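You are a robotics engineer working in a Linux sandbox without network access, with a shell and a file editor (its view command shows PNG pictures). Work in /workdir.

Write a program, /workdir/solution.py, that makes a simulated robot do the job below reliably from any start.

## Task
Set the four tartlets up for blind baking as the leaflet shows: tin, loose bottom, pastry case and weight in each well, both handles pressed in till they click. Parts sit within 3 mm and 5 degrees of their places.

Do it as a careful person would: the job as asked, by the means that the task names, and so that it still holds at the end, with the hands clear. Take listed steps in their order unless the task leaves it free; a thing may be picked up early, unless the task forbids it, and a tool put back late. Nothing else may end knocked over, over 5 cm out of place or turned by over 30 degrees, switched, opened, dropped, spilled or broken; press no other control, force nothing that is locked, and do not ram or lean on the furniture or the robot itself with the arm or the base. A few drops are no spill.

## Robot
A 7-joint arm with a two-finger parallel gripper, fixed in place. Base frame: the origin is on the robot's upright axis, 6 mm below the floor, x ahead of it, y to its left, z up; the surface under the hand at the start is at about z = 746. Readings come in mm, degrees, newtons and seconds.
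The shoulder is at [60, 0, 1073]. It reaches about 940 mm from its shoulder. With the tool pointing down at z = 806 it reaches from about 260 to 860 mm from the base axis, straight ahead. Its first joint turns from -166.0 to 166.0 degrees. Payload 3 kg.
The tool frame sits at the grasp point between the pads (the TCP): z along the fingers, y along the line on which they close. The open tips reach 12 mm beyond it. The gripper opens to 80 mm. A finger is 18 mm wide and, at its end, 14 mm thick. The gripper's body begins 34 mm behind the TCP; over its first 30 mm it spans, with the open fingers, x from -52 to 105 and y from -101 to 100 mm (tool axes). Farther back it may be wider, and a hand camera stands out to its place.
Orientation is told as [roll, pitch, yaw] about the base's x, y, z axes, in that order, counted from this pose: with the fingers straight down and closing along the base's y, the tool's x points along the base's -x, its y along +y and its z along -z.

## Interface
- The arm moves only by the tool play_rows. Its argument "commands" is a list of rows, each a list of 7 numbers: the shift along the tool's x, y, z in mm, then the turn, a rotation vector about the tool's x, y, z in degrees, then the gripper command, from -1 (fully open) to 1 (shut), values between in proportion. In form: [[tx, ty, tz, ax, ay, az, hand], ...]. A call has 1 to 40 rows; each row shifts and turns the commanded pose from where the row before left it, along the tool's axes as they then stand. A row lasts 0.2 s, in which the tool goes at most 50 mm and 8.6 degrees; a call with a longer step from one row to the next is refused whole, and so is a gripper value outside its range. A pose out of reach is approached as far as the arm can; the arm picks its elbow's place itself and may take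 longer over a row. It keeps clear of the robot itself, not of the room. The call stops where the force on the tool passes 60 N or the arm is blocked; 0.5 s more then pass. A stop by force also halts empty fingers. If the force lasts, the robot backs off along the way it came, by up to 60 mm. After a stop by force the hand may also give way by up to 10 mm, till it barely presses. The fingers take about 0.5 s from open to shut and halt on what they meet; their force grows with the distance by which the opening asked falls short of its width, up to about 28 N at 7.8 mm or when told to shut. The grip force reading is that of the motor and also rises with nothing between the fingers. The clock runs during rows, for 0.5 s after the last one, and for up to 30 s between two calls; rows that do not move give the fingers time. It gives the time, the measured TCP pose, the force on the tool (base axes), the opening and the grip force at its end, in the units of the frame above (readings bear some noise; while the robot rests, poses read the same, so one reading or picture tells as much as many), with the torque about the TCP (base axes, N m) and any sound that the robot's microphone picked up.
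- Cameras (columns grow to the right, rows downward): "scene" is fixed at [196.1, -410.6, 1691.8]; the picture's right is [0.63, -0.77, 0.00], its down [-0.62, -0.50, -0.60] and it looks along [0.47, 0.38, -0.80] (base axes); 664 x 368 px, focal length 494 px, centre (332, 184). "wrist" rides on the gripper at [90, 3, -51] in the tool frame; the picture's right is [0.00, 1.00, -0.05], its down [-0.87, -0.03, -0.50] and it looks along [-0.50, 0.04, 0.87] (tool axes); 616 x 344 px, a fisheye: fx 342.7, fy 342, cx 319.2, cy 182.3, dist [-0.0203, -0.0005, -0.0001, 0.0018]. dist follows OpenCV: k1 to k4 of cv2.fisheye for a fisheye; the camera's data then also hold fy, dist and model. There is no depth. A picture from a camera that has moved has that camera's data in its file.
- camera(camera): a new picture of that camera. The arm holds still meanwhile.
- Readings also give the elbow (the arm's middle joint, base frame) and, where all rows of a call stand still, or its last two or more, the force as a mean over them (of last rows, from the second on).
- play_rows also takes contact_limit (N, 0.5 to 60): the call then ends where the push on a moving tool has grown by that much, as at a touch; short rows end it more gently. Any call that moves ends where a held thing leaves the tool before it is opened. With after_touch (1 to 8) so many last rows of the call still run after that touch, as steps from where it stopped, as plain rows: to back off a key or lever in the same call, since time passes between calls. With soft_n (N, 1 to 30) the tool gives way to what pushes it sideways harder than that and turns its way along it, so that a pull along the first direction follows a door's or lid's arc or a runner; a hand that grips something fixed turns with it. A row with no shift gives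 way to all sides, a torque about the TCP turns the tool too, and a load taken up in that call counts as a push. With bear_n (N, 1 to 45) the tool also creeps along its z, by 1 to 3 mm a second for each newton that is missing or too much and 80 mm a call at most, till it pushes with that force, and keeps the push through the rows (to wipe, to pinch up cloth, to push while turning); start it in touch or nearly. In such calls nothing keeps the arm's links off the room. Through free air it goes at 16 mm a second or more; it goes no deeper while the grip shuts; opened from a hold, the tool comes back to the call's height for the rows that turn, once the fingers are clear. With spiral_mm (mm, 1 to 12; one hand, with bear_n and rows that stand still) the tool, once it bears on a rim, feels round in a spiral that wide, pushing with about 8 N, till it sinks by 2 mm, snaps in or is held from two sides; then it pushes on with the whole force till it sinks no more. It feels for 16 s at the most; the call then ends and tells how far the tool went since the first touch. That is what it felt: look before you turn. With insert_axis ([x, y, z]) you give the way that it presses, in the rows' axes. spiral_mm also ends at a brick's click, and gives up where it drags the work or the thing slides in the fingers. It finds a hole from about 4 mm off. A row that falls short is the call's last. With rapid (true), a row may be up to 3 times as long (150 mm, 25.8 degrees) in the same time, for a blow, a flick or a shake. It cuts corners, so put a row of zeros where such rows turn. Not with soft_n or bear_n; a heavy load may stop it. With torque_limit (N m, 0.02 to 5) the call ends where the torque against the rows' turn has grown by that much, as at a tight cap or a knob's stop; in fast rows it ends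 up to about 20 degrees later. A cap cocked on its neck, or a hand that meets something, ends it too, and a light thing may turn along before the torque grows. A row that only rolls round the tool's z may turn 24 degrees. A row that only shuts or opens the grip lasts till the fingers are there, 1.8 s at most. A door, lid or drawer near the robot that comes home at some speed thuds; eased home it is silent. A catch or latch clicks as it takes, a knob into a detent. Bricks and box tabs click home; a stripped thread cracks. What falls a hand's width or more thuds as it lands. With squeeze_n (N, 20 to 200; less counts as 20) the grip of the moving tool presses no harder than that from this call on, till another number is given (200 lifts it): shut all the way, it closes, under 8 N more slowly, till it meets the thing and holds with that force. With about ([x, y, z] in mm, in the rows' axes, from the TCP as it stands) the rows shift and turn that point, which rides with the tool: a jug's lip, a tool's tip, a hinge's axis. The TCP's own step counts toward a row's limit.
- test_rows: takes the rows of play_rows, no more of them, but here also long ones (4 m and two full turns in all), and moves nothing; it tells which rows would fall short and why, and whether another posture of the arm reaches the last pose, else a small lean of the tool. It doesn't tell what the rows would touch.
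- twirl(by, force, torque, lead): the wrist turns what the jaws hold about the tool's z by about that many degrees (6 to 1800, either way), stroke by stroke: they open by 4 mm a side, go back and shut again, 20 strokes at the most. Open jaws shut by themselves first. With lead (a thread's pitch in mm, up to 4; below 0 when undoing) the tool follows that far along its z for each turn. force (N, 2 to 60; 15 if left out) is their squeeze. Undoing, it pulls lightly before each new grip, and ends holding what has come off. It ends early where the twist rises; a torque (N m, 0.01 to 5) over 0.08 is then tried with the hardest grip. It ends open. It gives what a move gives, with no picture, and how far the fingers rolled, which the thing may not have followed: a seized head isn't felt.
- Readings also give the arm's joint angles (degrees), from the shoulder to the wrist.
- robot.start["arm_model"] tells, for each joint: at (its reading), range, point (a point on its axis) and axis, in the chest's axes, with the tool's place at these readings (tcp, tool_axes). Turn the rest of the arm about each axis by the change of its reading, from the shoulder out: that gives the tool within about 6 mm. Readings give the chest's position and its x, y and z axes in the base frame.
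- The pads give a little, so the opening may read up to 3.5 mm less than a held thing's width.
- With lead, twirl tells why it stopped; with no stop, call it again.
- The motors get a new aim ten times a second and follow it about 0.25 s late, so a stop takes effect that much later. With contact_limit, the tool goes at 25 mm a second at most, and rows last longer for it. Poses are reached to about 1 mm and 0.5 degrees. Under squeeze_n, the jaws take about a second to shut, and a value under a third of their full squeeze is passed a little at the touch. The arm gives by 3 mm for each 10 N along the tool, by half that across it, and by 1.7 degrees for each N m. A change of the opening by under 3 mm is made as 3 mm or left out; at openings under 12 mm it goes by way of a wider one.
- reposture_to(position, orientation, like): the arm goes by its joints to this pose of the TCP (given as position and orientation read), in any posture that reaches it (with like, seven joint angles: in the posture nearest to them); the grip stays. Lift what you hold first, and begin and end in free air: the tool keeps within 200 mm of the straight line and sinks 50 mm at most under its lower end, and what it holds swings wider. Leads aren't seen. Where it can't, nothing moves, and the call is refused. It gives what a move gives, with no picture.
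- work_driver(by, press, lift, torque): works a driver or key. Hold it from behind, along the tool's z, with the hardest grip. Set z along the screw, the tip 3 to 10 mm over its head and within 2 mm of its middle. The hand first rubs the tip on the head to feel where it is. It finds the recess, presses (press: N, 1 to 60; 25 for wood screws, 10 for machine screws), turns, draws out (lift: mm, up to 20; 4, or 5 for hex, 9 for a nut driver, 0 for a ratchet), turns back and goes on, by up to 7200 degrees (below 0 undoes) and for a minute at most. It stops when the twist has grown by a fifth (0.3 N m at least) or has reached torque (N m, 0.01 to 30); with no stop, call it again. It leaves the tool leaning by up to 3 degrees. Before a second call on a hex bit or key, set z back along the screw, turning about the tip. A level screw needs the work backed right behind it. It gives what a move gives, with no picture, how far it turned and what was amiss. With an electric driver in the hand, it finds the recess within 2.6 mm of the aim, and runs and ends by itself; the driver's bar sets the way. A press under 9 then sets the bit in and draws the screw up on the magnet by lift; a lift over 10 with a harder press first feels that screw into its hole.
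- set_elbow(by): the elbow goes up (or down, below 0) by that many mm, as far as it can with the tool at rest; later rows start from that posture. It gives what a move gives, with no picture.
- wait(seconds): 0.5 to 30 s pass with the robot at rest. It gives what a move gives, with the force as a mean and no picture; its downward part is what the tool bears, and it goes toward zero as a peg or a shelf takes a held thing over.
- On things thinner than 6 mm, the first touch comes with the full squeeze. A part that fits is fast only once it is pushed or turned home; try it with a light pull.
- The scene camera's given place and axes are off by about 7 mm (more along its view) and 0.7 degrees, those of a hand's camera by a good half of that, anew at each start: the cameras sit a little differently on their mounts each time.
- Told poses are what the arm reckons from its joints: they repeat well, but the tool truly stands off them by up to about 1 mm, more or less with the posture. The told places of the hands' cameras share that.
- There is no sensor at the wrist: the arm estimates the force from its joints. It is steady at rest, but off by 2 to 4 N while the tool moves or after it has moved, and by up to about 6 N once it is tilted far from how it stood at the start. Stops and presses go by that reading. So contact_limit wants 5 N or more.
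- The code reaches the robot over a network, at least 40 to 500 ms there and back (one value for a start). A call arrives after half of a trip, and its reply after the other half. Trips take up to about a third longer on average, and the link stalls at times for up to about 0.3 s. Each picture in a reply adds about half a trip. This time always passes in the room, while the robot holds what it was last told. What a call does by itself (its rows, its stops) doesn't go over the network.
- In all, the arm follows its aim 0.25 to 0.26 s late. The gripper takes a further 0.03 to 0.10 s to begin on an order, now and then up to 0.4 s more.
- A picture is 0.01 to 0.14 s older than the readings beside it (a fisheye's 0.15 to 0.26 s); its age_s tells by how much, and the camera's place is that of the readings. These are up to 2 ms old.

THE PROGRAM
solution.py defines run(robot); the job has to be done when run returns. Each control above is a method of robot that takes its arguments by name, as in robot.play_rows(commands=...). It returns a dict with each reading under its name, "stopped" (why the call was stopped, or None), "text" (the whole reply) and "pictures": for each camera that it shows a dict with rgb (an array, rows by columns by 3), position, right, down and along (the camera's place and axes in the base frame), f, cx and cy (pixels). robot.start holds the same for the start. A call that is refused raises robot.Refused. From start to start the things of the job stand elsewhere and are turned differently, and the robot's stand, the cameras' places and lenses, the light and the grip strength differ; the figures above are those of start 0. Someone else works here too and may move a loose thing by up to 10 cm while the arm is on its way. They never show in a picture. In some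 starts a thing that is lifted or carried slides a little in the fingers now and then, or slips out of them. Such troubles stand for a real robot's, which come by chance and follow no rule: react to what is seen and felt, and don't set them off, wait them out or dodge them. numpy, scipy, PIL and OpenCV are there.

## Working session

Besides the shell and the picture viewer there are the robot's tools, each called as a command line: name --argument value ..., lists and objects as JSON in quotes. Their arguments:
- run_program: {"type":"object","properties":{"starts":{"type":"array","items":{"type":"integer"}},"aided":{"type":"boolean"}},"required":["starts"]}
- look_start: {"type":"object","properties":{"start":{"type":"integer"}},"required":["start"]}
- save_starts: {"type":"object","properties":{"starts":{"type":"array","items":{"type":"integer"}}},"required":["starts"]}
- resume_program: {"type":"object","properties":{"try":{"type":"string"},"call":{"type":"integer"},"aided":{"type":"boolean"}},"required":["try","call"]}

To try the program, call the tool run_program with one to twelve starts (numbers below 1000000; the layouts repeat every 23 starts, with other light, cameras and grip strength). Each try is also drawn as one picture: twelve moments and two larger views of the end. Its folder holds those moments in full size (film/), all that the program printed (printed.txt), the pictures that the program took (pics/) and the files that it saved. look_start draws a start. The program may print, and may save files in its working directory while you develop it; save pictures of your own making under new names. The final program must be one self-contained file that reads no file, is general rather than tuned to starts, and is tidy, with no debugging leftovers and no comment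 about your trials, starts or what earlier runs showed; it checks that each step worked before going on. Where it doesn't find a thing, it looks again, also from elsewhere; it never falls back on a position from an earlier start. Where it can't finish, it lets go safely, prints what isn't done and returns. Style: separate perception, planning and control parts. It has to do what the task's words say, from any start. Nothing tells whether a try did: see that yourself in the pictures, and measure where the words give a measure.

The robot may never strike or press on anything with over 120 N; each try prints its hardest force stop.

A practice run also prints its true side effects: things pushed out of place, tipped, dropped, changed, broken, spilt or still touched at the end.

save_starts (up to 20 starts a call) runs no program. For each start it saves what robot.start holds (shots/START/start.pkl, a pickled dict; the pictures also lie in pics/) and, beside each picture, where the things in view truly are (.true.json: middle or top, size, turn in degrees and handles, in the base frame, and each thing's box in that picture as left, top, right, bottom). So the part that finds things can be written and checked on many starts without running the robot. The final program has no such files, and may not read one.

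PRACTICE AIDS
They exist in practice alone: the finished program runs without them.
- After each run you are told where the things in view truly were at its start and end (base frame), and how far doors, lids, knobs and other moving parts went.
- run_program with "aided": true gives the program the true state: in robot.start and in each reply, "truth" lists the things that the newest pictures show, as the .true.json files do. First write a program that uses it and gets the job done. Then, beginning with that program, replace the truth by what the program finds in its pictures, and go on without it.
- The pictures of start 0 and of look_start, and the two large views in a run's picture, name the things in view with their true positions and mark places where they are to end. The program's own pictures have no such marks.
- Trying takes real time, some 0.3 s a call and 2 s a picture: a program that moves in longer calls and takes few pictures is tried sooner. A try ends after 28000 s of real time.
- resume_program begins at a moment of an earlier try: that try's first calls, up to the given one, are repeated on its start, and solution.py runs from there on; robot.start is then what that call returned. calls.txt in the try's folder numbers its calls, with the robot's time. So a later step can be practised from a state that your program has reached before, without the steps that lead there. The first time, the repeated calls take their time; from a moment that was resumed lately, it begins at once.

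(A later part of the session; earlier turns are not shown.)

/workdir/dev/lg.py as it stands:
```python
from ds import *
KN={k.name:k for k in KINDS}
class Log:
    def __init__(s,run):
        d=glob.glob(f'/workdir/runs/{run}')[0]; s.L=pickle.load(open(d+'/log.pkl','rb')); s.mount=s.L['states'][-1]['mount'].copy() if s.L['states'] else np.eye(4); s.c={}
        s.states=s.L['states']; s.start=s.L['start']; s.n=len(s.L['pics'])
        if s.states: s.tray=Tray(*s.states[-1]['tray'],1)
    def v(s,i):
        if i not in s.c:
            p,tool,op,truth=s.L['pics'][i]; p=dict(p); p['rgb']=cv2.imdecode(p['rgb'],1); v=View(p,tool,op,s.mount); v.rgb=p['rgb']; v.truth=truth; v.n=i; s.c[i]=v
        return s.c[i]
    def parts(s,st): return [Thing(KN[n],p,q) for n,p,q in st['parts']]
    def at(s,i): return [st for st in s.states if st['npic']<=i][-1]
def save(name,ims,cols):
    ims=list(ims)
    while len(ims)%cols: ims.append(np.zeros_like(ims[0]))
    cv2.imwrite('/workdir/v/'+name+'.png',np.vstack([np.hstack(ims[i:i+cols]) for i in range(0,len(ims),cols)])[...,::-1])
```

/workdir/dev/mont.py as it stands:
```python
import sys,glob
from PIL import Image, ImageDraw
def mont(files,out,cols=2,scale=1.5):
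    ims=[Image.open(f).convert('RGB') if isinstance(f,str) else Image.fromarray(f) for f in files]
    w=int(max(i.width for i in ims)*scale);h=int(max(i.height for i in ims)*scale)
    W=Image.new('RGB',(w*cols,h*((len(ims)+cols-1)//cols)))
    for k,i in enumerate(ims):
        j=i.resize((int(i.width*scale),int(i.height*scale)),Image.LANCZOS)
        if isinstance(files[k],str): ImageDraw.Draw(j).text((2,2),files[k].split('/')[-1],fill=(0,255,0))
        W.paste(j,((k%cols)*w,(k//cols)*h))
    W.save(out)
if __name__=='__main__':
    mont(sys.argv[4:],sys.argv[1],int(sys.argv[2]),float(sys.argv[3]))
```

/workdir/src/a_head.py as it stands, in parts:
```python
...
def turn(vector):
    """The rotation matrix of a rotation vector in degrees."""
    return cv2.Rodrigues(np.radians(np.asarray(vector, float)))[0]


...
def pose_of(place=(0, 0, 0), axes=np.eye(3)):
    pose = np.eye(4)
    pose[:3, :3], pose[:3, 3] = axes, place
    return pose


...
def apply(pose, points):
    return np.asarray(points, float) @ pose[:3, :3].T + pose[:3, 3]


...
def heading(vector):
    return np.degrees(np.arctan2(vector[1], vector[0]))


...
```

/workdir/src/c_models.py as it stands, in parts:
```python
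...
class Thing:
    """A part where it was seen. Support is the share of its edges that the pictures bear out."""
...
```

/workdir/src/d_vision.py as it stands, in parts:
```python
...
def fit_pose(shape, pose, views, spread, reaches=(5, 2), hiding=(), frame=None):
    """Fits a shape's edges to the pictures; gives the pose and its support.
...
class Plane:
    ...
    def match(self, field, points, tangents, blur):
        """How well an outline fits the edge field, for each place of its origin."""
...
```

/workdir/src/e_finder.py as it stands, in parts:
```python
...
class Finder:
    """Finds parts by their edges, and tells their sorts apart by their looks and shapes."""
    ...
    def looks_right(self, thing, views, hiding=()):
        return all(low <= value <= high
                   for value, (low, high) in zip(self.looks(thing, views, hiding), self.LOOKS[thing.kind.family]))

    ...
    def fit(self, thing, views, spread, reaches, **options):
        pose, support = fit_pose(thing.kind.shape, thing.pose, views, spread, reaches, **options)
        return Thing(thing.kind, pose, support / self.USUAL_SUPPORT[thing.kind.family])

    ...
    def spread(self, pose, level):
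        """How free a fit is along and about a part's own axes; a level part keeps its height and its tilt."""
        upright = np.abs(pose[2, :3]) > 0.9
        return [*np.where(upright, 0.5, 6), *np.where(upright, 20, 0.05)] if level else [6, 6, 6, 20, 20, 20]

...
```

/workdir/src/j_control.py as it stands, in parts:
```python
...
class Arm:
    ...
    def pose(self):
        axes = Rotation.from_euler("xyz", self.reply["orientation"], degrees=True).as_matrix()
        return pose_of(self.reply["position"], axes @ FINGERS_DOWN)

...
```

```bash
cd /workdir/dev
cat > t15.py <<'EOF'
from lg import *
import re
for run in ('009_start94','009_start1'):
  L=Log(run); tr=L.tray; F=Finder(tr,[L.v(i) for i in range(17,23)])
  for l in open(glob.glob('../runs/'+run)[0]+'/out.txt'):
    m=re.match(r'  inhand (\d+) <(.*?) \[(.*?)\] tilt (.*?) yaw (.*?) ',l)
    if not m: continue
    i=int(m[1]); v=L.v(i); parts=L.parts(L.at(i)); k=KN[m[2]]; c=np.array(m[3].split(),float)
    if abs(c[0])>80: continue
    held=Thing(k,tr.pose@pose_of(c-k.shape.middle,turn(float(m[5])*Z))); parts=[p for p in parts if np.linalg.norm(p.middle-tr.pose[:3,3])<130]
    p,s=fit_pose(tr.shape,tr.pose,[v],[3,3,.02,.02,.02,2],(4,2,1.5),hiding=parts+[held]); d=inverse(tr.pose)@p
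    below=[q for q in parts if np.linalg.norm((q.middle-held.middle)[:2])<20]; r=''
    if below:
        b=max(below,key=lambda q:q.kind.seat); o=[q for q in parts if q is not b]+[held]; f=F.fit(b,[v],F.spread(b.pose,True),(3,1.5),hiding=o); r=f'{b.kind.name} {f.support:.2f} {F.looks_right(f,[v],o)} {f.middle-b.middle}'
    print(i,m[2],'s %.2f'%s,'at goal',(apply(d,c)-c)[:2],'yaw %.2f'%heading(d[:3,0]),r)
EOF
python3 t15.py; cat gfit.py | head -70
```

```text
31 square tin s 0.69 at goal [-0.01  0.1 ] yaw 0.04 
40 square tin s 0.71 at goal [-0.59  0.24] yaw -0.00 
43 round tin s 0.59 at goal [-0.44 -0.02] yaw 0.18 
46 round tin s 0.67 at goal [-0.27  0.12] yaw -0.01 
49 square bottom s 0.68 at goal [-0.2   0.61] yaw -0.18 square tin 1.41 True [0.01 0.31 0.13]
52 square bottom s 0.61 at goal [0.1  0.11] yaw -0.18 square tin 1.41 True [ 0.17 -0.09  0.04]
55 round bottom s 0.60 at goal [-0.01  0.7 ] yaw 0.03 round tin 1.34 True [0.2  0.08 0.09]
58 round bottom s 0.63 at goal [-0.21 -0.  ] yaw 0.07 round tin 1.27 True [ 0.02 -0.12  0.22]
61 square case s 0.70 at goal [-0.39  0.1 ] yaw 0.02 square bottom 1.06 True [-0.24 -0.16  0.04]
64 square case s 0.57 at goal [-0.32  0.65] yaw -0.26 square bottom 1.11 True [-0.49 -0.4  -0.05]
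74 round case s 0.58 at goal [-0.44  0.33] yaw 0.04 round bottom 1.10 True [-0.22 -0.07  0.05]
77 round case s 0.71 at goal [-0.62 -0.06] yaw -0.05 round bottom 1.04 False [-0.33 -0.9  -0.  ]
80 square weight s 0.56 at goal [-0.25  0.12] yaw -0.04 square case 1.21 True [-0.56  0.93  0.22]
83 square weight s 0.69 at goal [0.   0.29] yaw 0.06 square case 1.18 True [-1.31 -0.22  0.12]
86 round weight s 0.62 at goal [-0.08  0.16] yaw 0.11 round case 1.02 True [-1.37 -0.07  0.2 ]
89 round weight s 0.60 at goal [-0.28  0.38] yaw 0.14 round case 1.21 True [-0.5   0.24  0.21]
31 square tin s 0.69 at goal [0.11 0.22] yaw 0.02 
34 square tin s 0.71 at goal [-0.36 -0.14] yaw -0.04 
37 round tin s 0.65 at goal [-0.14 -0.28] yaw 0.06 
40 round tin s 0.63 at goal [-0.57 -0.05] yaw 0.10 
43 square bottom s 0.70 at goal [-0.01  0.08] yaw 0.05 square tin 1.49 True [-0.32  0.52  0.1 ]
46 square bottom s 0.73 at goal [-0.08  0.13] yaw 0.02 square tin 1.42 True [-0.27 -0.06  0.16]
49 round bottom s 0.74 at goal [0.09 0.29] yaw 0.03 round tin 1.39 True [-0.42  0.14  0.25]
52 round bottom s 0.63 at goal [0.06 0.15] yaw 0.09 round tin 1.46 True [ 0.08 -0.01  0.11]
55 square case s 0.71 at goal [0.04 0.05] yaw 0.02 square bottom 1.06 True [-1.14  0.08 -0.04]
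58 square case s 0.70 at goal [-0.46 -0.18] yaw -0.08 square bottom 1.04 True [-0.42  0.51 -0.01]
61 round case s 0.69 at goal [-0.14  0.12] yaw 0.01 round bottom 1.10 True [-0.47 -0.25  0.01]
68 round case s 0.74 at goal [-0.2  -0.43] yaw 0.08 round bottom 1.05 False [-0.89 -0.66 -0.  ]
71 square weight s 0.74 at goal [0.28 0.1 ] yaw 0.01 square case 1.22 True [-0.41  0.19  0.23]
74 square weight s 0.65 at goal [-0.57 -0.02] yaw -0.14 square case 1.29 True [-0.41 -0.43  0.17]
77 round weight s 0.63 at goal [-0.49 -0.41] yaw -0.01 round case 1.15 True [-0.13 -0.47  0.2 ]
80 round weight s 0.67 at goal [-0.43 -0.07] yaw 0.02 round case 1.26 True [-0.45 -0.35  0.26]
84 handle s 0.57 at goal [-0.47 -1.  ] yaw -0.05 
101 handle s 0.55 at goal [-0.75 -1.25] yaw -0.04 
115 handle s 0.58 at goal [-0.61  0.54] yaw 0.01 
# generic numeric edge fit for geometry measurement
from cam import *
from mont import mont
exec(open('/workdir/src/a_head.py').read()); exec(open('/workdir/src/b_shapes.py').read())
def fingermask(v,uv): return (uv[:,1]>250)&((uv[:,0]<225)|(uv[:,0]>420))
def edges2(shape,pose,v,mask=fingermask):
    P,T,o=shape.edges(pose,v.p); u=v.proj(P); t=unit(v.proj(P+T*.1)-u); n=np.stack([-t[:,1],t[:,0]],1)
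    ok=(u[:,0]>4)&(u[:,0]<v.rgb.shape[1]-5)&(u[:,1]>4)&(u[:,1]<v.rgb.shape[0]-5)&~mask(v,u)
    return u[ok],n[ok],P[ok],T[ok]
def measure(v,u,n,rng):
    s=np.arange(-rng-1,rng+1.01,.25); pr=v.samp(u[:,None]+n[:,None]*s[None,:,None],getattr(v,'lin',None))
    g=np.linalg.norm(pr[:,4:]-pr[:,:-4],axis=-1); s=s[2:-2]
    pk=(g[:,1:-1]>=g[:,2:])&(g[:,1:-1]>g[:,:-2]); sc=np.where(pk,np.sqrt(g[:,1:-1])*np.exp(-.5*(s[1:-1]/(rng*.7))**2),0)
    k=sc.argmax(1)+1; i=np.arange(len(u)); a,b,c=g[i,k-1],g[i,k],g[i,k+1]
    d=s[k]+.25*.5*(a-c)/np.minimum(a-2*b+c,-1e-6)*(sc.max(1)>0)
    return d,np.where(sc.max(1)>0,b**2/(b**2+15**2),0)
def gfit(build,x0,free,vs,rngs=(6,4,3,2,2,1.5,1.5),mask=fingermask,prior={}):
    x=dict(x0)
    def setup(x):
        for v in vs: v.set(np.array([x.get('c%d'%i,0) for i in range(7)]))
        return build(x)
    for rng in rngs:
        items=setup(x); M=[]
        for sh,po,ids in items:
            for i in ids:
                u,n,P,T=edges2(sh,po,vs[i],mask)
                if len(u)==0: M.append(None); continue
                d,w=measure(vs[i],u,n,rng); M.append((u,n,d,w,P))
        d=np.concatenate([m[2] for m in M if m]);w=np.concatenate([m[3] for m in M if m]);J=[]
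        from scipy.spatial import cKDTree
        for k in free:
            y=dict(x);y[k]=y.get(k,0)+.002;col=[];j=0
            for sh,po,ids in setup(y):
                for i in ids:
                    m=M[j];j+=1
                    if not m: continue
                    P=apply(po,np.vstack([s.edges(apply(inverse(po),vs[i].p))[0] for s in sh.solids]))
                    dd,ii=cKDTree(P).query(m[4]); col.append(np.where(dd<.05,((vs[i].proj(P[ii])-m[0])*m[1]).sum(1)/.002,0))
            J.append(np.concatenate(col))
        J=np.array(J).T;dx=np.zeros(len(free))
        for it in range(6):
            r=d-J@dx;W=w/(1+(r/(rng/4))**2)**2;H=J.T@(J*W[:,None])+.3*np.eye(len(free));dx=np.linalg.solve(H,J.T@(W*d))
        for k,e in zip(free,dx): x[k]=x.get(k,0)+e
    sd=np.sqrt(np.diag(np.linalg.inv(H)))*.5
    print('rms',np.sqrt((W*r*r).sum()/W.sum()).round(3),'support',(W.sum()/len(W)).round(2),' '.join(f'{k}={x[k]:.2f}({s:.2f})' for k,s in zip(free,sd)))
    setup(x); return x
def draw(v,items,scale=3,crop=None,mask=fingermask):
    im=cv2.resize(v.rgb,None,fx=scale,fy=scale,interpolation=cv2.INTER_CUBIC);U=[]
    for sh,po in items:
        u=edges2(sh,po,v,mask)[0];U.append(u)
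        for p in u: cv2.circle(im,tuple(np.round((p+.5)*scale-.5).astype(int)),1,(0,255,0),-1)
    if crop:
        U=np.vstack(U);c=((U.min(0)+U.max(0))/2*scale)
        im=cv2.getRectSubPix(im,(crop,crop),tuple(np.round(c)+.5))
    return im
CAM=['c%d'%i for i in range(6)]
def tray(x):
    S=[block([-x['hx'],-x['hy'],-x['th']],[x['hx'],x['hy'],0])]
    for sx in(-1,1):
        for sy in(-1,1):
            sq=sx*sy<0
            c=lambda r,k:(x[k] if sq else r)
            S.append(Solid([(0,x['ro'],x['ro'],c(x['ro'],'co')),(x['wh'],x['rt'],x['rt'],c(x['rt'],'ct'))],[(x['wh'],x['ri'],x['ri'],c(x['ri'],'ci')),(0,x['rb'],x['rb'],c(x['rb'],'cb'))],pose_of([sx*x['px'],sy*x['py'],0])))
            S.append(Solid(rings([(0,x['so']),(x['sh'],x['so'])]),rings([(x['sh'],x['sc']),(x['sh']-x['sd'],x['si'])]),pose_of([sx*x['sx'],sy*x['sy'],0]),1.5))
    return Shape(*S),pose_of([x['x'],x['y'],x['z']],turn([x.get('rx',0),x.get('ry',0),0])@turn([0,0,x['yaw']]))
```

```bash
cd /workdir && wc -l src/*.py dev/*.py dev/mk.sh && cat dev/mk.sh
```

```text
    82 src/a_head.py
   116 src/b_shapes.py
    98 src/c_models.py
   216 src/d_vision.py
   157 src/e_finder.py
    40 src/f_clutter.py
    46 src/g_arm.py
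   104 src/h_room.py
   141 src/i_plan.py
    79 src/j_control.py
   318 src/k_job.py
    17 dev/_state.py
    43 dev/base.py
    26 dev/cam.py
    34 dev/ds.py
    18 dev/e1.py
    29 dev/e2.py
    35 dev/e3.py
    22 dev/e4.py
    10 dev/g1.py
     9 dev/g2.py
    44 dev/g3.py
    31 dev/g4.py
    65 dev/gfit.py
    17 dev/lg.py
    13 dev/mont.py
     4 dev/quiet.py
    26 dev/resume.py
    60 dev/shim.py
     8 dev/show.py
     4 dev/sub.py
     5 dev/t.py
    10 dev/t1.py
     6 dev/t10.py
    19 dev/t11.py
    10 dev/t12.py
    13 dev/t13.py
    14 dev/t14.py
    15 dev/t15.py
     7 dev/t2.py
    14 dev/t3.py
    22 dev/t4.py
    20 dev/t5.py
    28 dev/t6.py
    16 dev/t7.py
    10 dev/t8.py
    12 dev/t9.py
    15 dev/x1.py
    22 dev/x2.py
     8 dev/mk.sh
  2178 total
#!/bin/bash
# mk.sh final | dev | survey [extra files]
cd /workdir; cat src/*.py > solution.py
[ "$1" = final ] && exit
cat dev/shim.py >> solution.py
[ "$1" = survey ] && echo "SURVEY_ONLY = True" >> solution.py || echo "SURVEY_ONLY = False" >> solution.py
shift; for f in "$@"; do cat $f >> solution.py; done
python3 -c "import ast;ast.parse(open('/workdir/solution.py').read())"
```

```bash
cd /workdir && cat src/a_head.py src/b_shapes.py src/c_models.py
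```

```text
"""Sets four tartlets up for blind baking and presses the tray's two handles in.

The parts: geometry (poses and shapes), perception (pictures to poses), planning (grasps and paths
that are in reach and clear), control (the arm's moves) and the job (steps, checks and retries).
Lengths are in mm, angles in degrees, poses are 4 x 4 matrices in the base frame.
"""
import collections
import functools
import itertools
from typing import NamedTuple

import cv2
import numpy as np
from numpy.linalg import inv as inverse
from scipy import ndimage
from scipy.spatial.transform import Rotation


# ======================================================================================================
# Geometry
# ======================================================================================================

X, Y, Z = np.eye(3)
FINGERS_DOWN = np.diag([-1.0, 1.0, -1.0])


def turn(vector):
    """The rotation matrix of a rotation vector in degrees."""
    return cv2.Rodrigues(np.radians(np.asarray(vector, float)))[0]


def turn_vector(matrix):
    return Rotation.from_matrix(matrix).as_rotvec(degrees=True)


def pose_of(place=(0, 0, 0), axes=np.eye(3)):
    pose = np.eye(4)
    pose[:3, :3], pose[:3, 3] = axes, place
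    return pose


def turned(vector):
    return pose_of(axes=turn(vector))


def apply(pose, points):
    return np.asarray(points, float) @ pose[:3, :3].T + pose[:3, 3]


def shifted(pose, by):
    return pose_of(pose[:3, 3] + by, pose[:3, :3])


def unit(vectors):
    return vectors / (np.linalg.norm(vectors, axis=-1, keepdims=True) + 1e-12)


def heading(vector):
    return np.degrees(np.arctan2(vector[1], vector[0]))


def angle_between(a, b):
    return np.degrees(np.arccos(np.clip(unit(a) @ unit(b), -1, 1)))


def wrapped(angle, period=360.0):
    return (angle + period / 2) % period - period / 2


def gap_between(a, b):
    """The distance and the angle between two poses."""
    cosine = (np.trace(a[:3, :3].T @ b[:3, :3]) - 1) / 2
    return np.linalg.norm(a[:3, 3] - b[:3, 3]), np.degrees(np.arccos(np.clip(cosine, -1, 1)))


def poses_between(a, b, step, angle):
    """Evenly spaced poses after a, up to and including b."""
    distance, rotation = gap_between(a, b)
    count = int(max(1, np.ceil(distance / step), np.ceil(rotation / angle)))
    vector = turn_vector(a[:3, :3].T @ b[:3, :3])
    return [pose_of(a[:3, 3] + s * (b[:3, 3] - a[:3, 3]), a[:3, :3] @ turn(s * vector))
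            for s in np.arange(1, count + 1) / count]


class Convex:
    """The smallest body round some points that is bounded by planes with the given normals."""

    def __init__(self, points, normals, margin):
        self.normals = unit(np.unique(np.round(np.vstack([normals, Z, -Z]), 2), axis=0))
        self.offsets = (points @ self.normals.T).max(0) + margin

    def span(self, points, rays):
        """How far along each ray it enters the body and leaves it."""
        slope = rays @ self.normals.T
        reach = (self.offsets - points @ self.normals.T) / np.where(slope == 0, 1e-9, slope)
        return np.where(slope < 0, reach, 0).max(1), np.where(slope >= 0, reach, 1e9).min(1)


class Solid:
    """A convex body, with or without a cavity, given as a stack of rounded rectangles.

    A ring is (z, half length, half width, corner radius). The outside is listed upwards, the cavity
    downwards.
    """

    def __init__(self, outside, cavity=(), frame=np.eye(4), spacing=2.5):
        rings = np.array(list(outside) + list(cavity), float)
        _, half_x, half_y, corner = rings[np.argmax(rings[:, 1])]
        core, bearing = [], []
        for quarter, (start, end) in enumerate(itertools.pairwise([(1, -1), (1, 1), (-1, 1), (-1, -1), (1, -1)])):
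            straight = int(np.ceil(2 * ((half_x if quarter % 2 else half_y) - corner) / spacing))
            curved = int(max(4, corner * np.pi / 2 / spacing))
            core += [np.add(start, np.subtract(end, start) * (k + 0.5) / straight) for k in range(straight)]
            core += [end] * curved
            bearing += [quarter] * straight + [quarter + (k + 0.5) / curved for k in range(curved)]
        bearing = np.array(bearing) * np.pi / 2
        outward = np.stack([np.cos(bearing), np.sin(bearing)], -1)
        flat = np.array(core) * (rings[:, None, 1:3] - rings[:, None, 3:]) + outward * rings[:, None, 3:]
        points = np.dstack([flat, np.repeat(rings[:, :1], len(bearing), 1)])
        tangents = np.stack([-outward[:, 1], outward[:, 0], 0 * bearing], -1)
        caps = np.tile(Z, (1, len(bearing), 1))
        normals = np.vstack([-caps, unit(np.cross(tangents, np.diff(points, axis=0))), caps])
        count = len(outside)
        self.frame, self.spacing = frame, spacing
        self.points, self.normals = points, normals
        self.tangents = np.broadcast_to(tangents, points.shape)
        self.sharp = (normals[1:] * normals[:-1]).sum(-1) < 0.72
        self.body = Convex(np.vstack(points[:count]), np.vstack(normals[1:count]), -0.3)
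        self.hollow = Convex(np.vstack(points[count:]), -np.vstack(normals[count + 1:]), 0.3) if cavity else None
        self.cloud = apply(frame, np.vstack([points[-1]] + [
            np.vstack(np.linspace(low, high, int(np.linalg.norm(high[0] - low[0]) / 5) + 1, endpoint=False))
            for low, high in itertools.pairwise(points)]))
        self.middle = (self.cloud.min(0) + self.cloud.max(0)) / 2
        self.radius = np.linalg.norm(self.cloud - self.middle, axis=1).max()

    def edges(self, eye):
        """Points and directions of the creases and outlines that face the eye, and which are outlines."""
        sight = unit(apply(inverse(self.frame), eye) - self.points)
        before, after = (self.normals[:-1] * sight).sum(-1), (self.normals[1:] * sight).sum(-1)
        outline = (before > 0) != (after > 0)
        chosen = outline | (self.sharp & (before > 0))
        points, tangents, outlines = [self.points[chosen]], [self.tangents[chosen]], [outline[chosen]]
        facing, next_facing = after[:-1], np.roll(after[:-1], -1, 1)
        for band, k in zip(*np.nonzero((facing > 0) != (next_facing > 0))):
            share = facing[band, k] / (facing[band, k] - next_facing[band, k])
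            ends = self.points[band:band + 2]
            low, high = (1 - share) * ends[:, k] + share * ends[:, (k + 1) % facing.shape[1]]
            count = int(round(np.linalg.norm(high - low) / self.spacing))
            points.append(low + np.outer(np.arange(count) + 0.5, high - low) / max(count, 1))
            tangents.append(np.tile(unit(high - low), (count, 1)))
            outlines.append(np.ones(count, bool))
        return apply(self.frame, np.vstack(points)), np.vstack(tangents) @ self.frame[:3, :3].T, np.hstack(outlines)

    def hides(self, points, eye):
        """Which of the points lie behind this body, as seen from the eye."""
        rays = unit(eye - points)
        near = np.linalg.norm(np.cross(self.middle - points, rays), axis=1) < self.radius
        points, rays = apply(inverse(self.frame), points[near]), rays[near] @ self.frame[:3, :3]
        enter, leave = self.body.span(points, rays)
        depth = leave - enter
        if self.hollow:
            hollow_enter, hollow_leave = self.hollow.span(points, rays)
            depth -= np.maximum(0, np.minimum(leave, hollow_leave) - np.maximum(enter, hollow_enter))
        near[near] = depth > 0.1
        return near


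class Shape:
    """A rigid thing made of solids."""

    def __init__(self, *solids):
        self.solids = solids
        self.cloud = np.vstack([solid.cloud for solid in solids])
        self.middle = (self.cloud.min(0) + self.cloud.max(0)) / 2
        self.radius = np.linalg.norm(self.cloud - self.middle, axis=1).max()

    def hides(self, pose, points, eye):
        back = inverse(pose)
        return np.any([solid.hides(apply(back, points), apply(back, eye)) for solid in self.solids], 0)

    def edges(self, pose, eye):
        """The visible edges of the thing at a pose: points, directions and which are outlines."""
        found = [solid.edges(apply(inverse(pose), eye)) for solid in self.solids]
        points, tangents, outlines = (np.concatenate(column) for column in zip(*found))
        points, tangents = apply(pose, points), tangents @ pose[:3, :3].T
        seen = ~self.hides(pose, points, eye)
        return points[seen], tangents[seen], outlines[seen]


def rings(profile, corner=1.0):
    """Rings from (z, half width) pairs; corner is the corners' radius as a share of the half width."""
    return [(z, half, half, corner * half) for z, half in profile]


def block(low, high, spacing=5.0):
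    half_x, half_y, _ = np.subtract(high, low) / 2
    frame = pose_of([low[0] + half_x, low[1] + half_y, 0])
    return Solid([(z, half_x, half_y, 0.1) for z in (low[2], high[2])], frame=frame, spacing=spacing)


# ======================================================================================================
# The things of the job and the hand
# ======================================================================================================
# Places are given in the tray's frame: its origin is the middle of the tray's top, x points to the leaflet.

BOARD_TOP, TABLE_TOP = -6.5, -18.5
BOARD_LOW, BOARD_HIGH = np.array([-193.0, -396.0]), np.array([122.0, 396.0])
TABLE_LOW, TABLE_HIGH = np.array([-455.0, -600.0]), np.array([270.0, 600.0])
PLATE_HALF = np.array([80.7, 113.4])
WELLS = [(39, 39), (39, -39), (-39, 39), (-39, -39)]
HANDLE_SIDES, LEG_SPACING = (100, -100), (35, -35)
SOCKET_HEIGHT, PEDESTAL_HEIGHT = 12.2, 12.0
STANDS = [(x, y) for x in (-98, -168) for y in (-350, 350)]
LEAFLET_FOOT, LEAFLET_LEAN, LEAFLET_HALF, LEAFLET_TOP = 133.0, 0.573, 212.0, 255.0
CORNERS = {"round": 1.0, "square": 0.56}


class Kind:
    """A sort of part. It looks the same after a turn by period (0: any); seat is its foot's height in the tray."""

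    def __init__(self, family, form, shape, period, seat):
        self.family, self.form, self.shape, self.period, self.seat = family, form, shape, period, seat
        self.name = f"{form} {family}".strip()

    def turns(self, step):
        """The turns about its axis that leave it looking the same."""
        return [turned([0, 0, angle]) for angle in range(0, 360, self.period or step)]


class Thing:
    """A part where it was seen. Support is the share of its edges that the pictures bear out."""

    def __init__(self, kind, pose, support=0.0):
        self.kind, self.pose, self.support = kind, pose, support

    @property
    def middle(self):
        return apply(self.pose, self.kind.shape.middle)

    @property
    def cloud(self):
        return apply(self.pose, self.kind.shape.cloud)

    def nearest_like(self, goal):
        """Of the poses that look the same as a goal, the one that takes the least turning."""
        relative = inverse(goal) @ self.pose
        twist = heading([relative[0, 0] + relative[1, 1], relative[1, 0] - relative[0, 1]])
        return goal @ turned((twist - (wrapped(twist, self.kind.period) if self.kind.period else 0)) * Z)

    def error(self, goal):
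        """How far it is from a goal, in mm and degrees."""
        middle = pose_of(self.kind.shape.middle)
        return gap_between(self.pose @ middle, self.nearest_like(goal) @ middle)


def make_kinds():
    kinds = []
    for form, corner in CORNERS.items():
        period = 90 if form == "square" else 0
        tin = Solid(rings([(0, 23), (18.7, 29)], corner),
                    rings([(18.7, 26.6), (1.9, 21.2), (1.9, 15.6), (0, 15.6)], corner))
        bottom = Solid(rings([(0, 20.5), (1.5, 20.5)], corner))
        case = Solid(rings([(0, 20.7), (20.2, 26)], corner), rings([(20.2, 24), (2.7, 18)], corner))
        weight = [Solid(rings([(0, 17.1), (12.3, 20)], corner)), Solid(rings([(12.3, 5.7), (21, 5.7)])),
                  Solid(rings([(21, 5.7), (27, 8.4), (33.5, 8.4), (35.5, 7)]))]
        kinds += [Kind("tin", form, Shape(tin), period, 0.3), Kind("bottom", form, Shape(bottom), period, 2.3),
                  Kind("case", form, Shape(case), period, 3.8), Kind("weight", form, Shape(*weight), period, 6.5)]
    ends = [(41, 7, 8, 3.3), (43, 6.2, 7.2, 2.5), (43.8, 4.2, 5.2, 0.5)]
    bar = Solid([(-x, *ring) for x, *ring in ends[::-1]] + ends, frame=pose_of([0, 0, 49], turn([0, 90, 0])))
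    legs = [Solid(rings([(0, 2.2), (1.5, 3), (42, 3)]), frame=pose_of([x, 0, 0])) for x in LEG_SPACING]
    return kinds + [Kind("handle", "", Shape(bar, *legs), 180, 0.5)]


def make_well(form, place):
    return Solid(rings([(0, 30.8), (4.8, 28.2)], CORNERS[form]), rings([(4.8, 27.9), (0, 24.2)], CORNERS[form]),
                 pose_of([*place, 0]))


def make_tray(forms):
    sockets = [Solid(rings([(0, 7.6), (SOCKET_HEIGHT, 7.6)]), rings([(SOCKET_HEIGHT, 5.4), (10.6, 4.5)]),
                     pose_of([x, y, 0]), 1.5) for x in LEG_SPACING for y in HANDLE_SIDES]
    return Shape(block([*-PLATE_HALF, -1], [*PLATE_HALF, 0]), *sockets, *map(make_well, forms, WELLS))


def finger_boxes(opening):
    """The fingers as boxes (low corner, high corner) in the tool's frame. They thicken towards the hand."""
    inner = opening / 2
    steps = [(2, 12, 9, 15), (-8, 2, 9, 18), (-18, -8, 10, 22), (-34, -18, 11, 27)]
    return np.array([np.sort([(-half, side * inner, start), (half, side * (inner + thickness), end)], 0)
                     for start, end, half, thickness in steps for side in (-1, 1)])


KINDS = make_kinds()
HAND_BOXES = np.array([[(-21, -101, -55), (21, 101, -34)], [(-32, -101, -112), (32, 101, -55)],
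                       [(-52, -19, -72), (-20, 19, -34)], [(74, -20, -85), (118, 20, -37)],
                       [(20, -16, -110), (100, 16, -64)]], float)
```

```bash
cd /workdir && cat src/d_vision.py
```

```text
# ======================================================================================================
# Perception
# ======================================================================================================

class View:
    """A picture of the wrist camera. Mount corrects the camera's told pose; all views share it."""

    def __init__(self, picture, tool, opening, mount):
        axes = np.array([picture["right"], picture["down"], picture["along"]], float).T
        self.told = pose_of(picture["position"], Rotation.from_matrix(axes).as_matrix())
        self.tool, self.opening, self.mount = tool, opening, mount
        self.focal = np.array([picture["f"], picture["fy"]])
        self.centre = np.array([picture["cx"], picture["cy"]])
        self.distortion = [*picture["dist"][::-1], 1.0]
        self.colours = cv2.GaussianBlur(np.float32(picture["rgb"]), (0, 0), 0.7)
        self.edges, self.brightness = edge_field(self.colours), np.median(self.colours)
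        self.free = self.clear_of_fingers()

    def clear_of_fingers(self):
        free = np.ones(self.colours.shape[:2], np.uint8)
        for box in finger_boxes(self.opening):
            corners = apply(self.tool, list(itertools.product(*box.T)))
            cv2.fillConvexPoly(free, cv2.convexHull(np.int32(self.project(corners))), 0)
        return cv2.erode(free, np.ones((9, 9), np.uint8), borderValue=0)

    @property
    def pose(self):
        return self.told @ self.mount

    @property
    def eye(self):
        return self.pose[:3, 3]

    def project(self, points):
        local = apply(inverse(self.pose), points)
        sideways = np.hypot(local[..., :1], local[..., 1:2]) + 1e-9
        angle = np.minimum(np.arctan2(sideways, local[..., 2:]), 1.35)
        return local[..., :2] * (angle * np.polyval(self.distortion, angle ** 2) / sideways) * self.focal + self.centre

    @staticmethod
    def sample(image, pixels, method=cv2.INTER_LINEAR):
        grid = np.float32(pixels).reshape(-1, pixels.shape[-2], 2) if pixels.size else np.zeros((1, 1, 2), np.float32)
        values = cv2.remap(image, grid, None, method).reshape(-1, *image.shape[2:])
        return values[:pixels.size // 2].reshape(pixels.shape[:-1] + image.shape[2:])

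    def shows(self, points, hiding=()):
        """Which points are in the picture, and behind neither the fingers nor the hiding things."""
        seen = self.sample(self.free, self.project(points), cv2.INTER_NEAREST) > 0
        for thing in hiding:
            seen &= ~thing.kind.shape.hides(thing.pose, points, self.eye)
        return seen

    def edge_steps(self, pixels, normals, reach):
        """The strongest edges across short lines: how many pixels along they lie, and how clear they are (0 to 1)."""
        steps = np.arange(-np.ceil(reach) - 1, np.ceil(reach) + 1.1, 0.5)
        field = self.sample(self.edges, pixels[:, None] + normals[:, None] * steps[:, None], cv2.INTER_CUBIC)
        across, down = normals.T[:, :, None]
        profile = field[..., 0] * (across ** 2 - down ** 2) + field[..., 1] * 2 * across * down
        before, here, after = profile[:, :-2], profile[:, 1:-1], profile[:, 2:]
        peaks = np.where((here > before) & (here >= after) & (here > 0), here, 0)
        places = steps[1:-1] + 0.25 * np.clip((after - before) / (np.abs(2 * here - before - after) + 1e-9), -1, 1)
        best = np.argsort(-peaks, 1)[:, :4]
        return np.take_along_axis(places, best, 1), clearness(np.take_along_axis(peaks, best, 1))


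def edge_field(colours):
    """Each pixel's gradient, relative to the brightness round it, as a vector at twice its angle."""
    across, down = (cv2.Scharr(colours, -1, *order) / 32 for order in ((1, 0), (0, 1)))
    field = np.dstack([(across ** 2 - down ** 2).mean(-1), (2 * across * down).mean(-1)])
    brightness = cv2.GaussianBlur(colours.mean(-1), (0, 0), 6) + 15
    return field / (brightness * np.sqrt(np.linalg.norm(field, axis=-1) + 1e-9))[..., None]


def clear_edges(colours):
    field = edge_field(colours)
    return unit(field) * clearness(np.linalg.norm(field, axis=-1, keepdims=True) / 1.5)


def clearness(gradient):
    """From 0 for wood grain and noise to 1 for the edge of a thing."""
    return gradient ** 2 / (gradient ** 2 + 0.045 ** 2)


class EdgeMatches:
    """The edges of a shape at a pose, each with the picture edges that lie within reach (mm) of it."""

    def __init__(self, shape, pose, views, reach, hiding=()):
        columns = []
        for view in views:
            points, tangents, outlines = shape.edges(pose, view.eye)
            seen = view.shows(points, hiding)
            points, sight = points[seen], points[seen] - view.eye
            normals = unit(np.cross(tangents[seen], sight))
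            pixels = view.project(points)
            step = (view.project(points + 0.1 * normals) - pixels) / 0.1
            scale = np.linalg.norm(step, axis=1)
            offsets, weights = view.edge_steps(pixels, unit(step), 1 + reach * scale.max(initial=0))
            levers = -np.hstack([normals @ view.pose[:3, :3], np.radians(np.cross(sight, normals)) @ view.pose[:3, :3]])
            columns.append((points, normals, outlines[seen], offsets / scale[:, None], weights,
                            np.hypot(0.55 / scale, 0.45), levers))
        (self.points, self.normals, self.outlines, self.offsets, self.weights, self.noise,
         self.camera_levers) = map(np.concatenate, zip(*columns))
        self.reach = reach

    def levers(self, frame):
        """How far each edge moves for each mm and degree that the shape moves along and about a frame's axes."""
        normals = self.normals @ frame[:3, :3]
        return np.hstack([normals, np.radians(np.cross(apply(inverse(frame), self.points), normals))])

    def solve(self, levers, spread, moved):
        """The move that lays the edges onto the pictures' edges, and the support that they then have."""
        move, stiffness = np.zeros(len(spread)), 8 / np.square(spread)
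        for slack in self.reach * np.array([0.6, 0.5, 0.4, 0.3, 0.2, 0.12, 0.06, 0, 0]):
            variance = self.noise ** 2 + slack ** 2
            pull = self.weights * np.exp(-0.5 * (self.offsets - (levers @ move)[:, None]) ** 2 / variance[:, None])
            total = pull.sum(1) + 1e-9
            weighted = levers.T * total / (total + 0.3) / variance
            move = np.linalg.solve(weighted @ levers + np.diag(stiffness),
                                   weighted @ ((pull * self.offsets).sum(1) / total) - stiffness * moved)
        shares = np.where(self.outlines, 1.0, 0.5)
        return move, shares @ pull.max(1) / (shares.sum() + 3)


def small_move(move):
    return pose_of(move[:3], turn(move[3:6]))


def fit_pose(shape, pose, views, spread, reaches=(5, 2), hiding=(), frame=None):
    """Fits a shape's edges to the pictures; gives the pose and its support.

    Spread tells how far the pose may be off, along and about the frame's axes (the shape's own, unless given).
    Six more numbers tell the same of the camera's mount, which is then fitted too.
    """
    frame = pose @ pose_of(shape.middle) if frame is None else frame
    moved, support = np.zeros(len(spread)), 0.0
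    for reach in reaches:
        matches = EdgeMatches(shape, pose, views, reach, hiding)
        levers = np.hstack([matches.levers(frame), matches.camera_levers])[:, :len(spread)]
        move, support = matches.solve(levers, spread, moved)
        change = frame @ small_move(move) @ inverse(frame)
        pose, frame, moved = change @ pose, change @ frame, moved + move
        if len(spread) > 6:
            views[0].mount[:] = views[0].mount @ small_move(move[6:])
    return pose, support


class Plane:
    """A grid of points on a level plane, onto which pictures are laid to be seen from straight above."""

    def __init__(self, frame, low, high, height, cell):
        x, y = np.meshgrid(np.arange(low[0], high[0], cell), np.arange(low[1], high[1], cell))
        self.local, self.cell = np.dstack([x, y, np.full(x.shape, height)]), cell
        self.points = apply(frame, self.local)

    def colours(self, view):
        """The picture on the plane, and a weight that is 0 where it isn't seen and grows with the view's steepness."""
        pixels = view.project(self.points)
        steepness = np.maximum(unit(view.eye - self.points)[..., 2], 0) ** 4
        return view.sample(view.colours, pixels), view.sample(view.free, pixels, cv2.INTER_NEAREST) * steepness

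    def mean(self, views, measure):
        """The mean over the views of what measure makes of their colours."""
        total, weights = 0, 0.03
        for view in views:
            colours, weight = self.colours(view)
            total, weights = total + np.atleast_3d(measure(colours)) * weight[..., None], weights + weight[..., None]
        return np.float32(total / weights)

    def match(self, field, points, tangents, blur):
        """How well an outline fits the edge field, for each place of its origin."""
        half = int(np.abs(points[:, :2]).max() / self.cell + 3 * blur / self.cell) + 2
        kernel = np.zeros((2 * half + 1, 2 * half + 1, 2), np.float32)
        columns, rows = np.int32(np.round(points[:, :2] / self.cell)).T + half
        along, across = tangents[:, :2].T
        np.add.at(kernel, (rows, columns), np.stack([across ** 2 - along ** 2, -2 * along * across], -1) / len(points))
        kernel = cv2.GaussianBlur(kernel, (0, 0), blur / self.cell)
        return sum(cv2.filter2D(field[..., k], -1, kernel[..., k], borderType=cv2.BORDER_CONSTANT) for k in (0, 1))

    def peaks(self, scores, least, apart):
        """The places (row, column) that score best in their surroundings, the best first."""
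        found = np.argwhere((scores == ndimage.maximum_filter(scores, int(2 * apart / self.cell))) & (scores > least))
        return sorted(map(tuple, found), key=lambda place: -scores[place])


class Tray:
    """The tray's pose and the forms of its wells."""

    LEVEL = [10, 10, 10, 0.02, 0.02, 5]
    MOUNT = [4, 4, 6, 0.6, 0.6, 0.6]

    def __init__(self, pose, forms, support):
        self.pose, self.forms, self.support, self.shape = pose, forms, support, make_tray(forms)

    @classmethod
    def find(cls, views, rough_height):
        plane = Plane(np.eye(4), (300, -560), (1000, 560), rough_height, 2.0)
        field, plain = plane.mean(views, clear_edges), make_tray(["round"] * len(WELLS))
        guesses = []
        for angle in range(-90, 90, 4):
            points, tangents, _ = plain.edges(turned([0, 0, angle]), 1e4 * Z)
            scores = plane.match(field, points, tangents, 3.0)
            best = np.unravel_index(scores.argmax(), scores.shape)
            guesses.append((scores[best], pose_of(plane.points[best], turn([0, 0, angle]))))
        pose = max(guesses, key=lambda guess: guess[0])[1]
        pose, _ = max((fit_pose(plain, shifted(pose, lift * Z), views, cls.LEVEL, (10, 6, 3)) for lift in (-12, 0, 12)),
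                      key=lambda result: result[1])
        forms = [max(CORNERS, key=lambda form: fit_pose(Shape(make_well(form, place)), pose, views, [0.5] * 6, [2])[1])
                 for place in WELLS]
        pose, support = fit_pose(make_tray(forms), pose, views, cls.LEVEL)
        return cls(pose, forms, support)

    def calibrate(self, views):
        """Fits the camera's mount together with the tray's pose; the views have to come from several sides."""
        self.pose, self.support = fit_pose(self.shape, self.pose, views, self.LEVEL + self.MOUNT, (12, 8, 5, 3, 2, 1.5))
```

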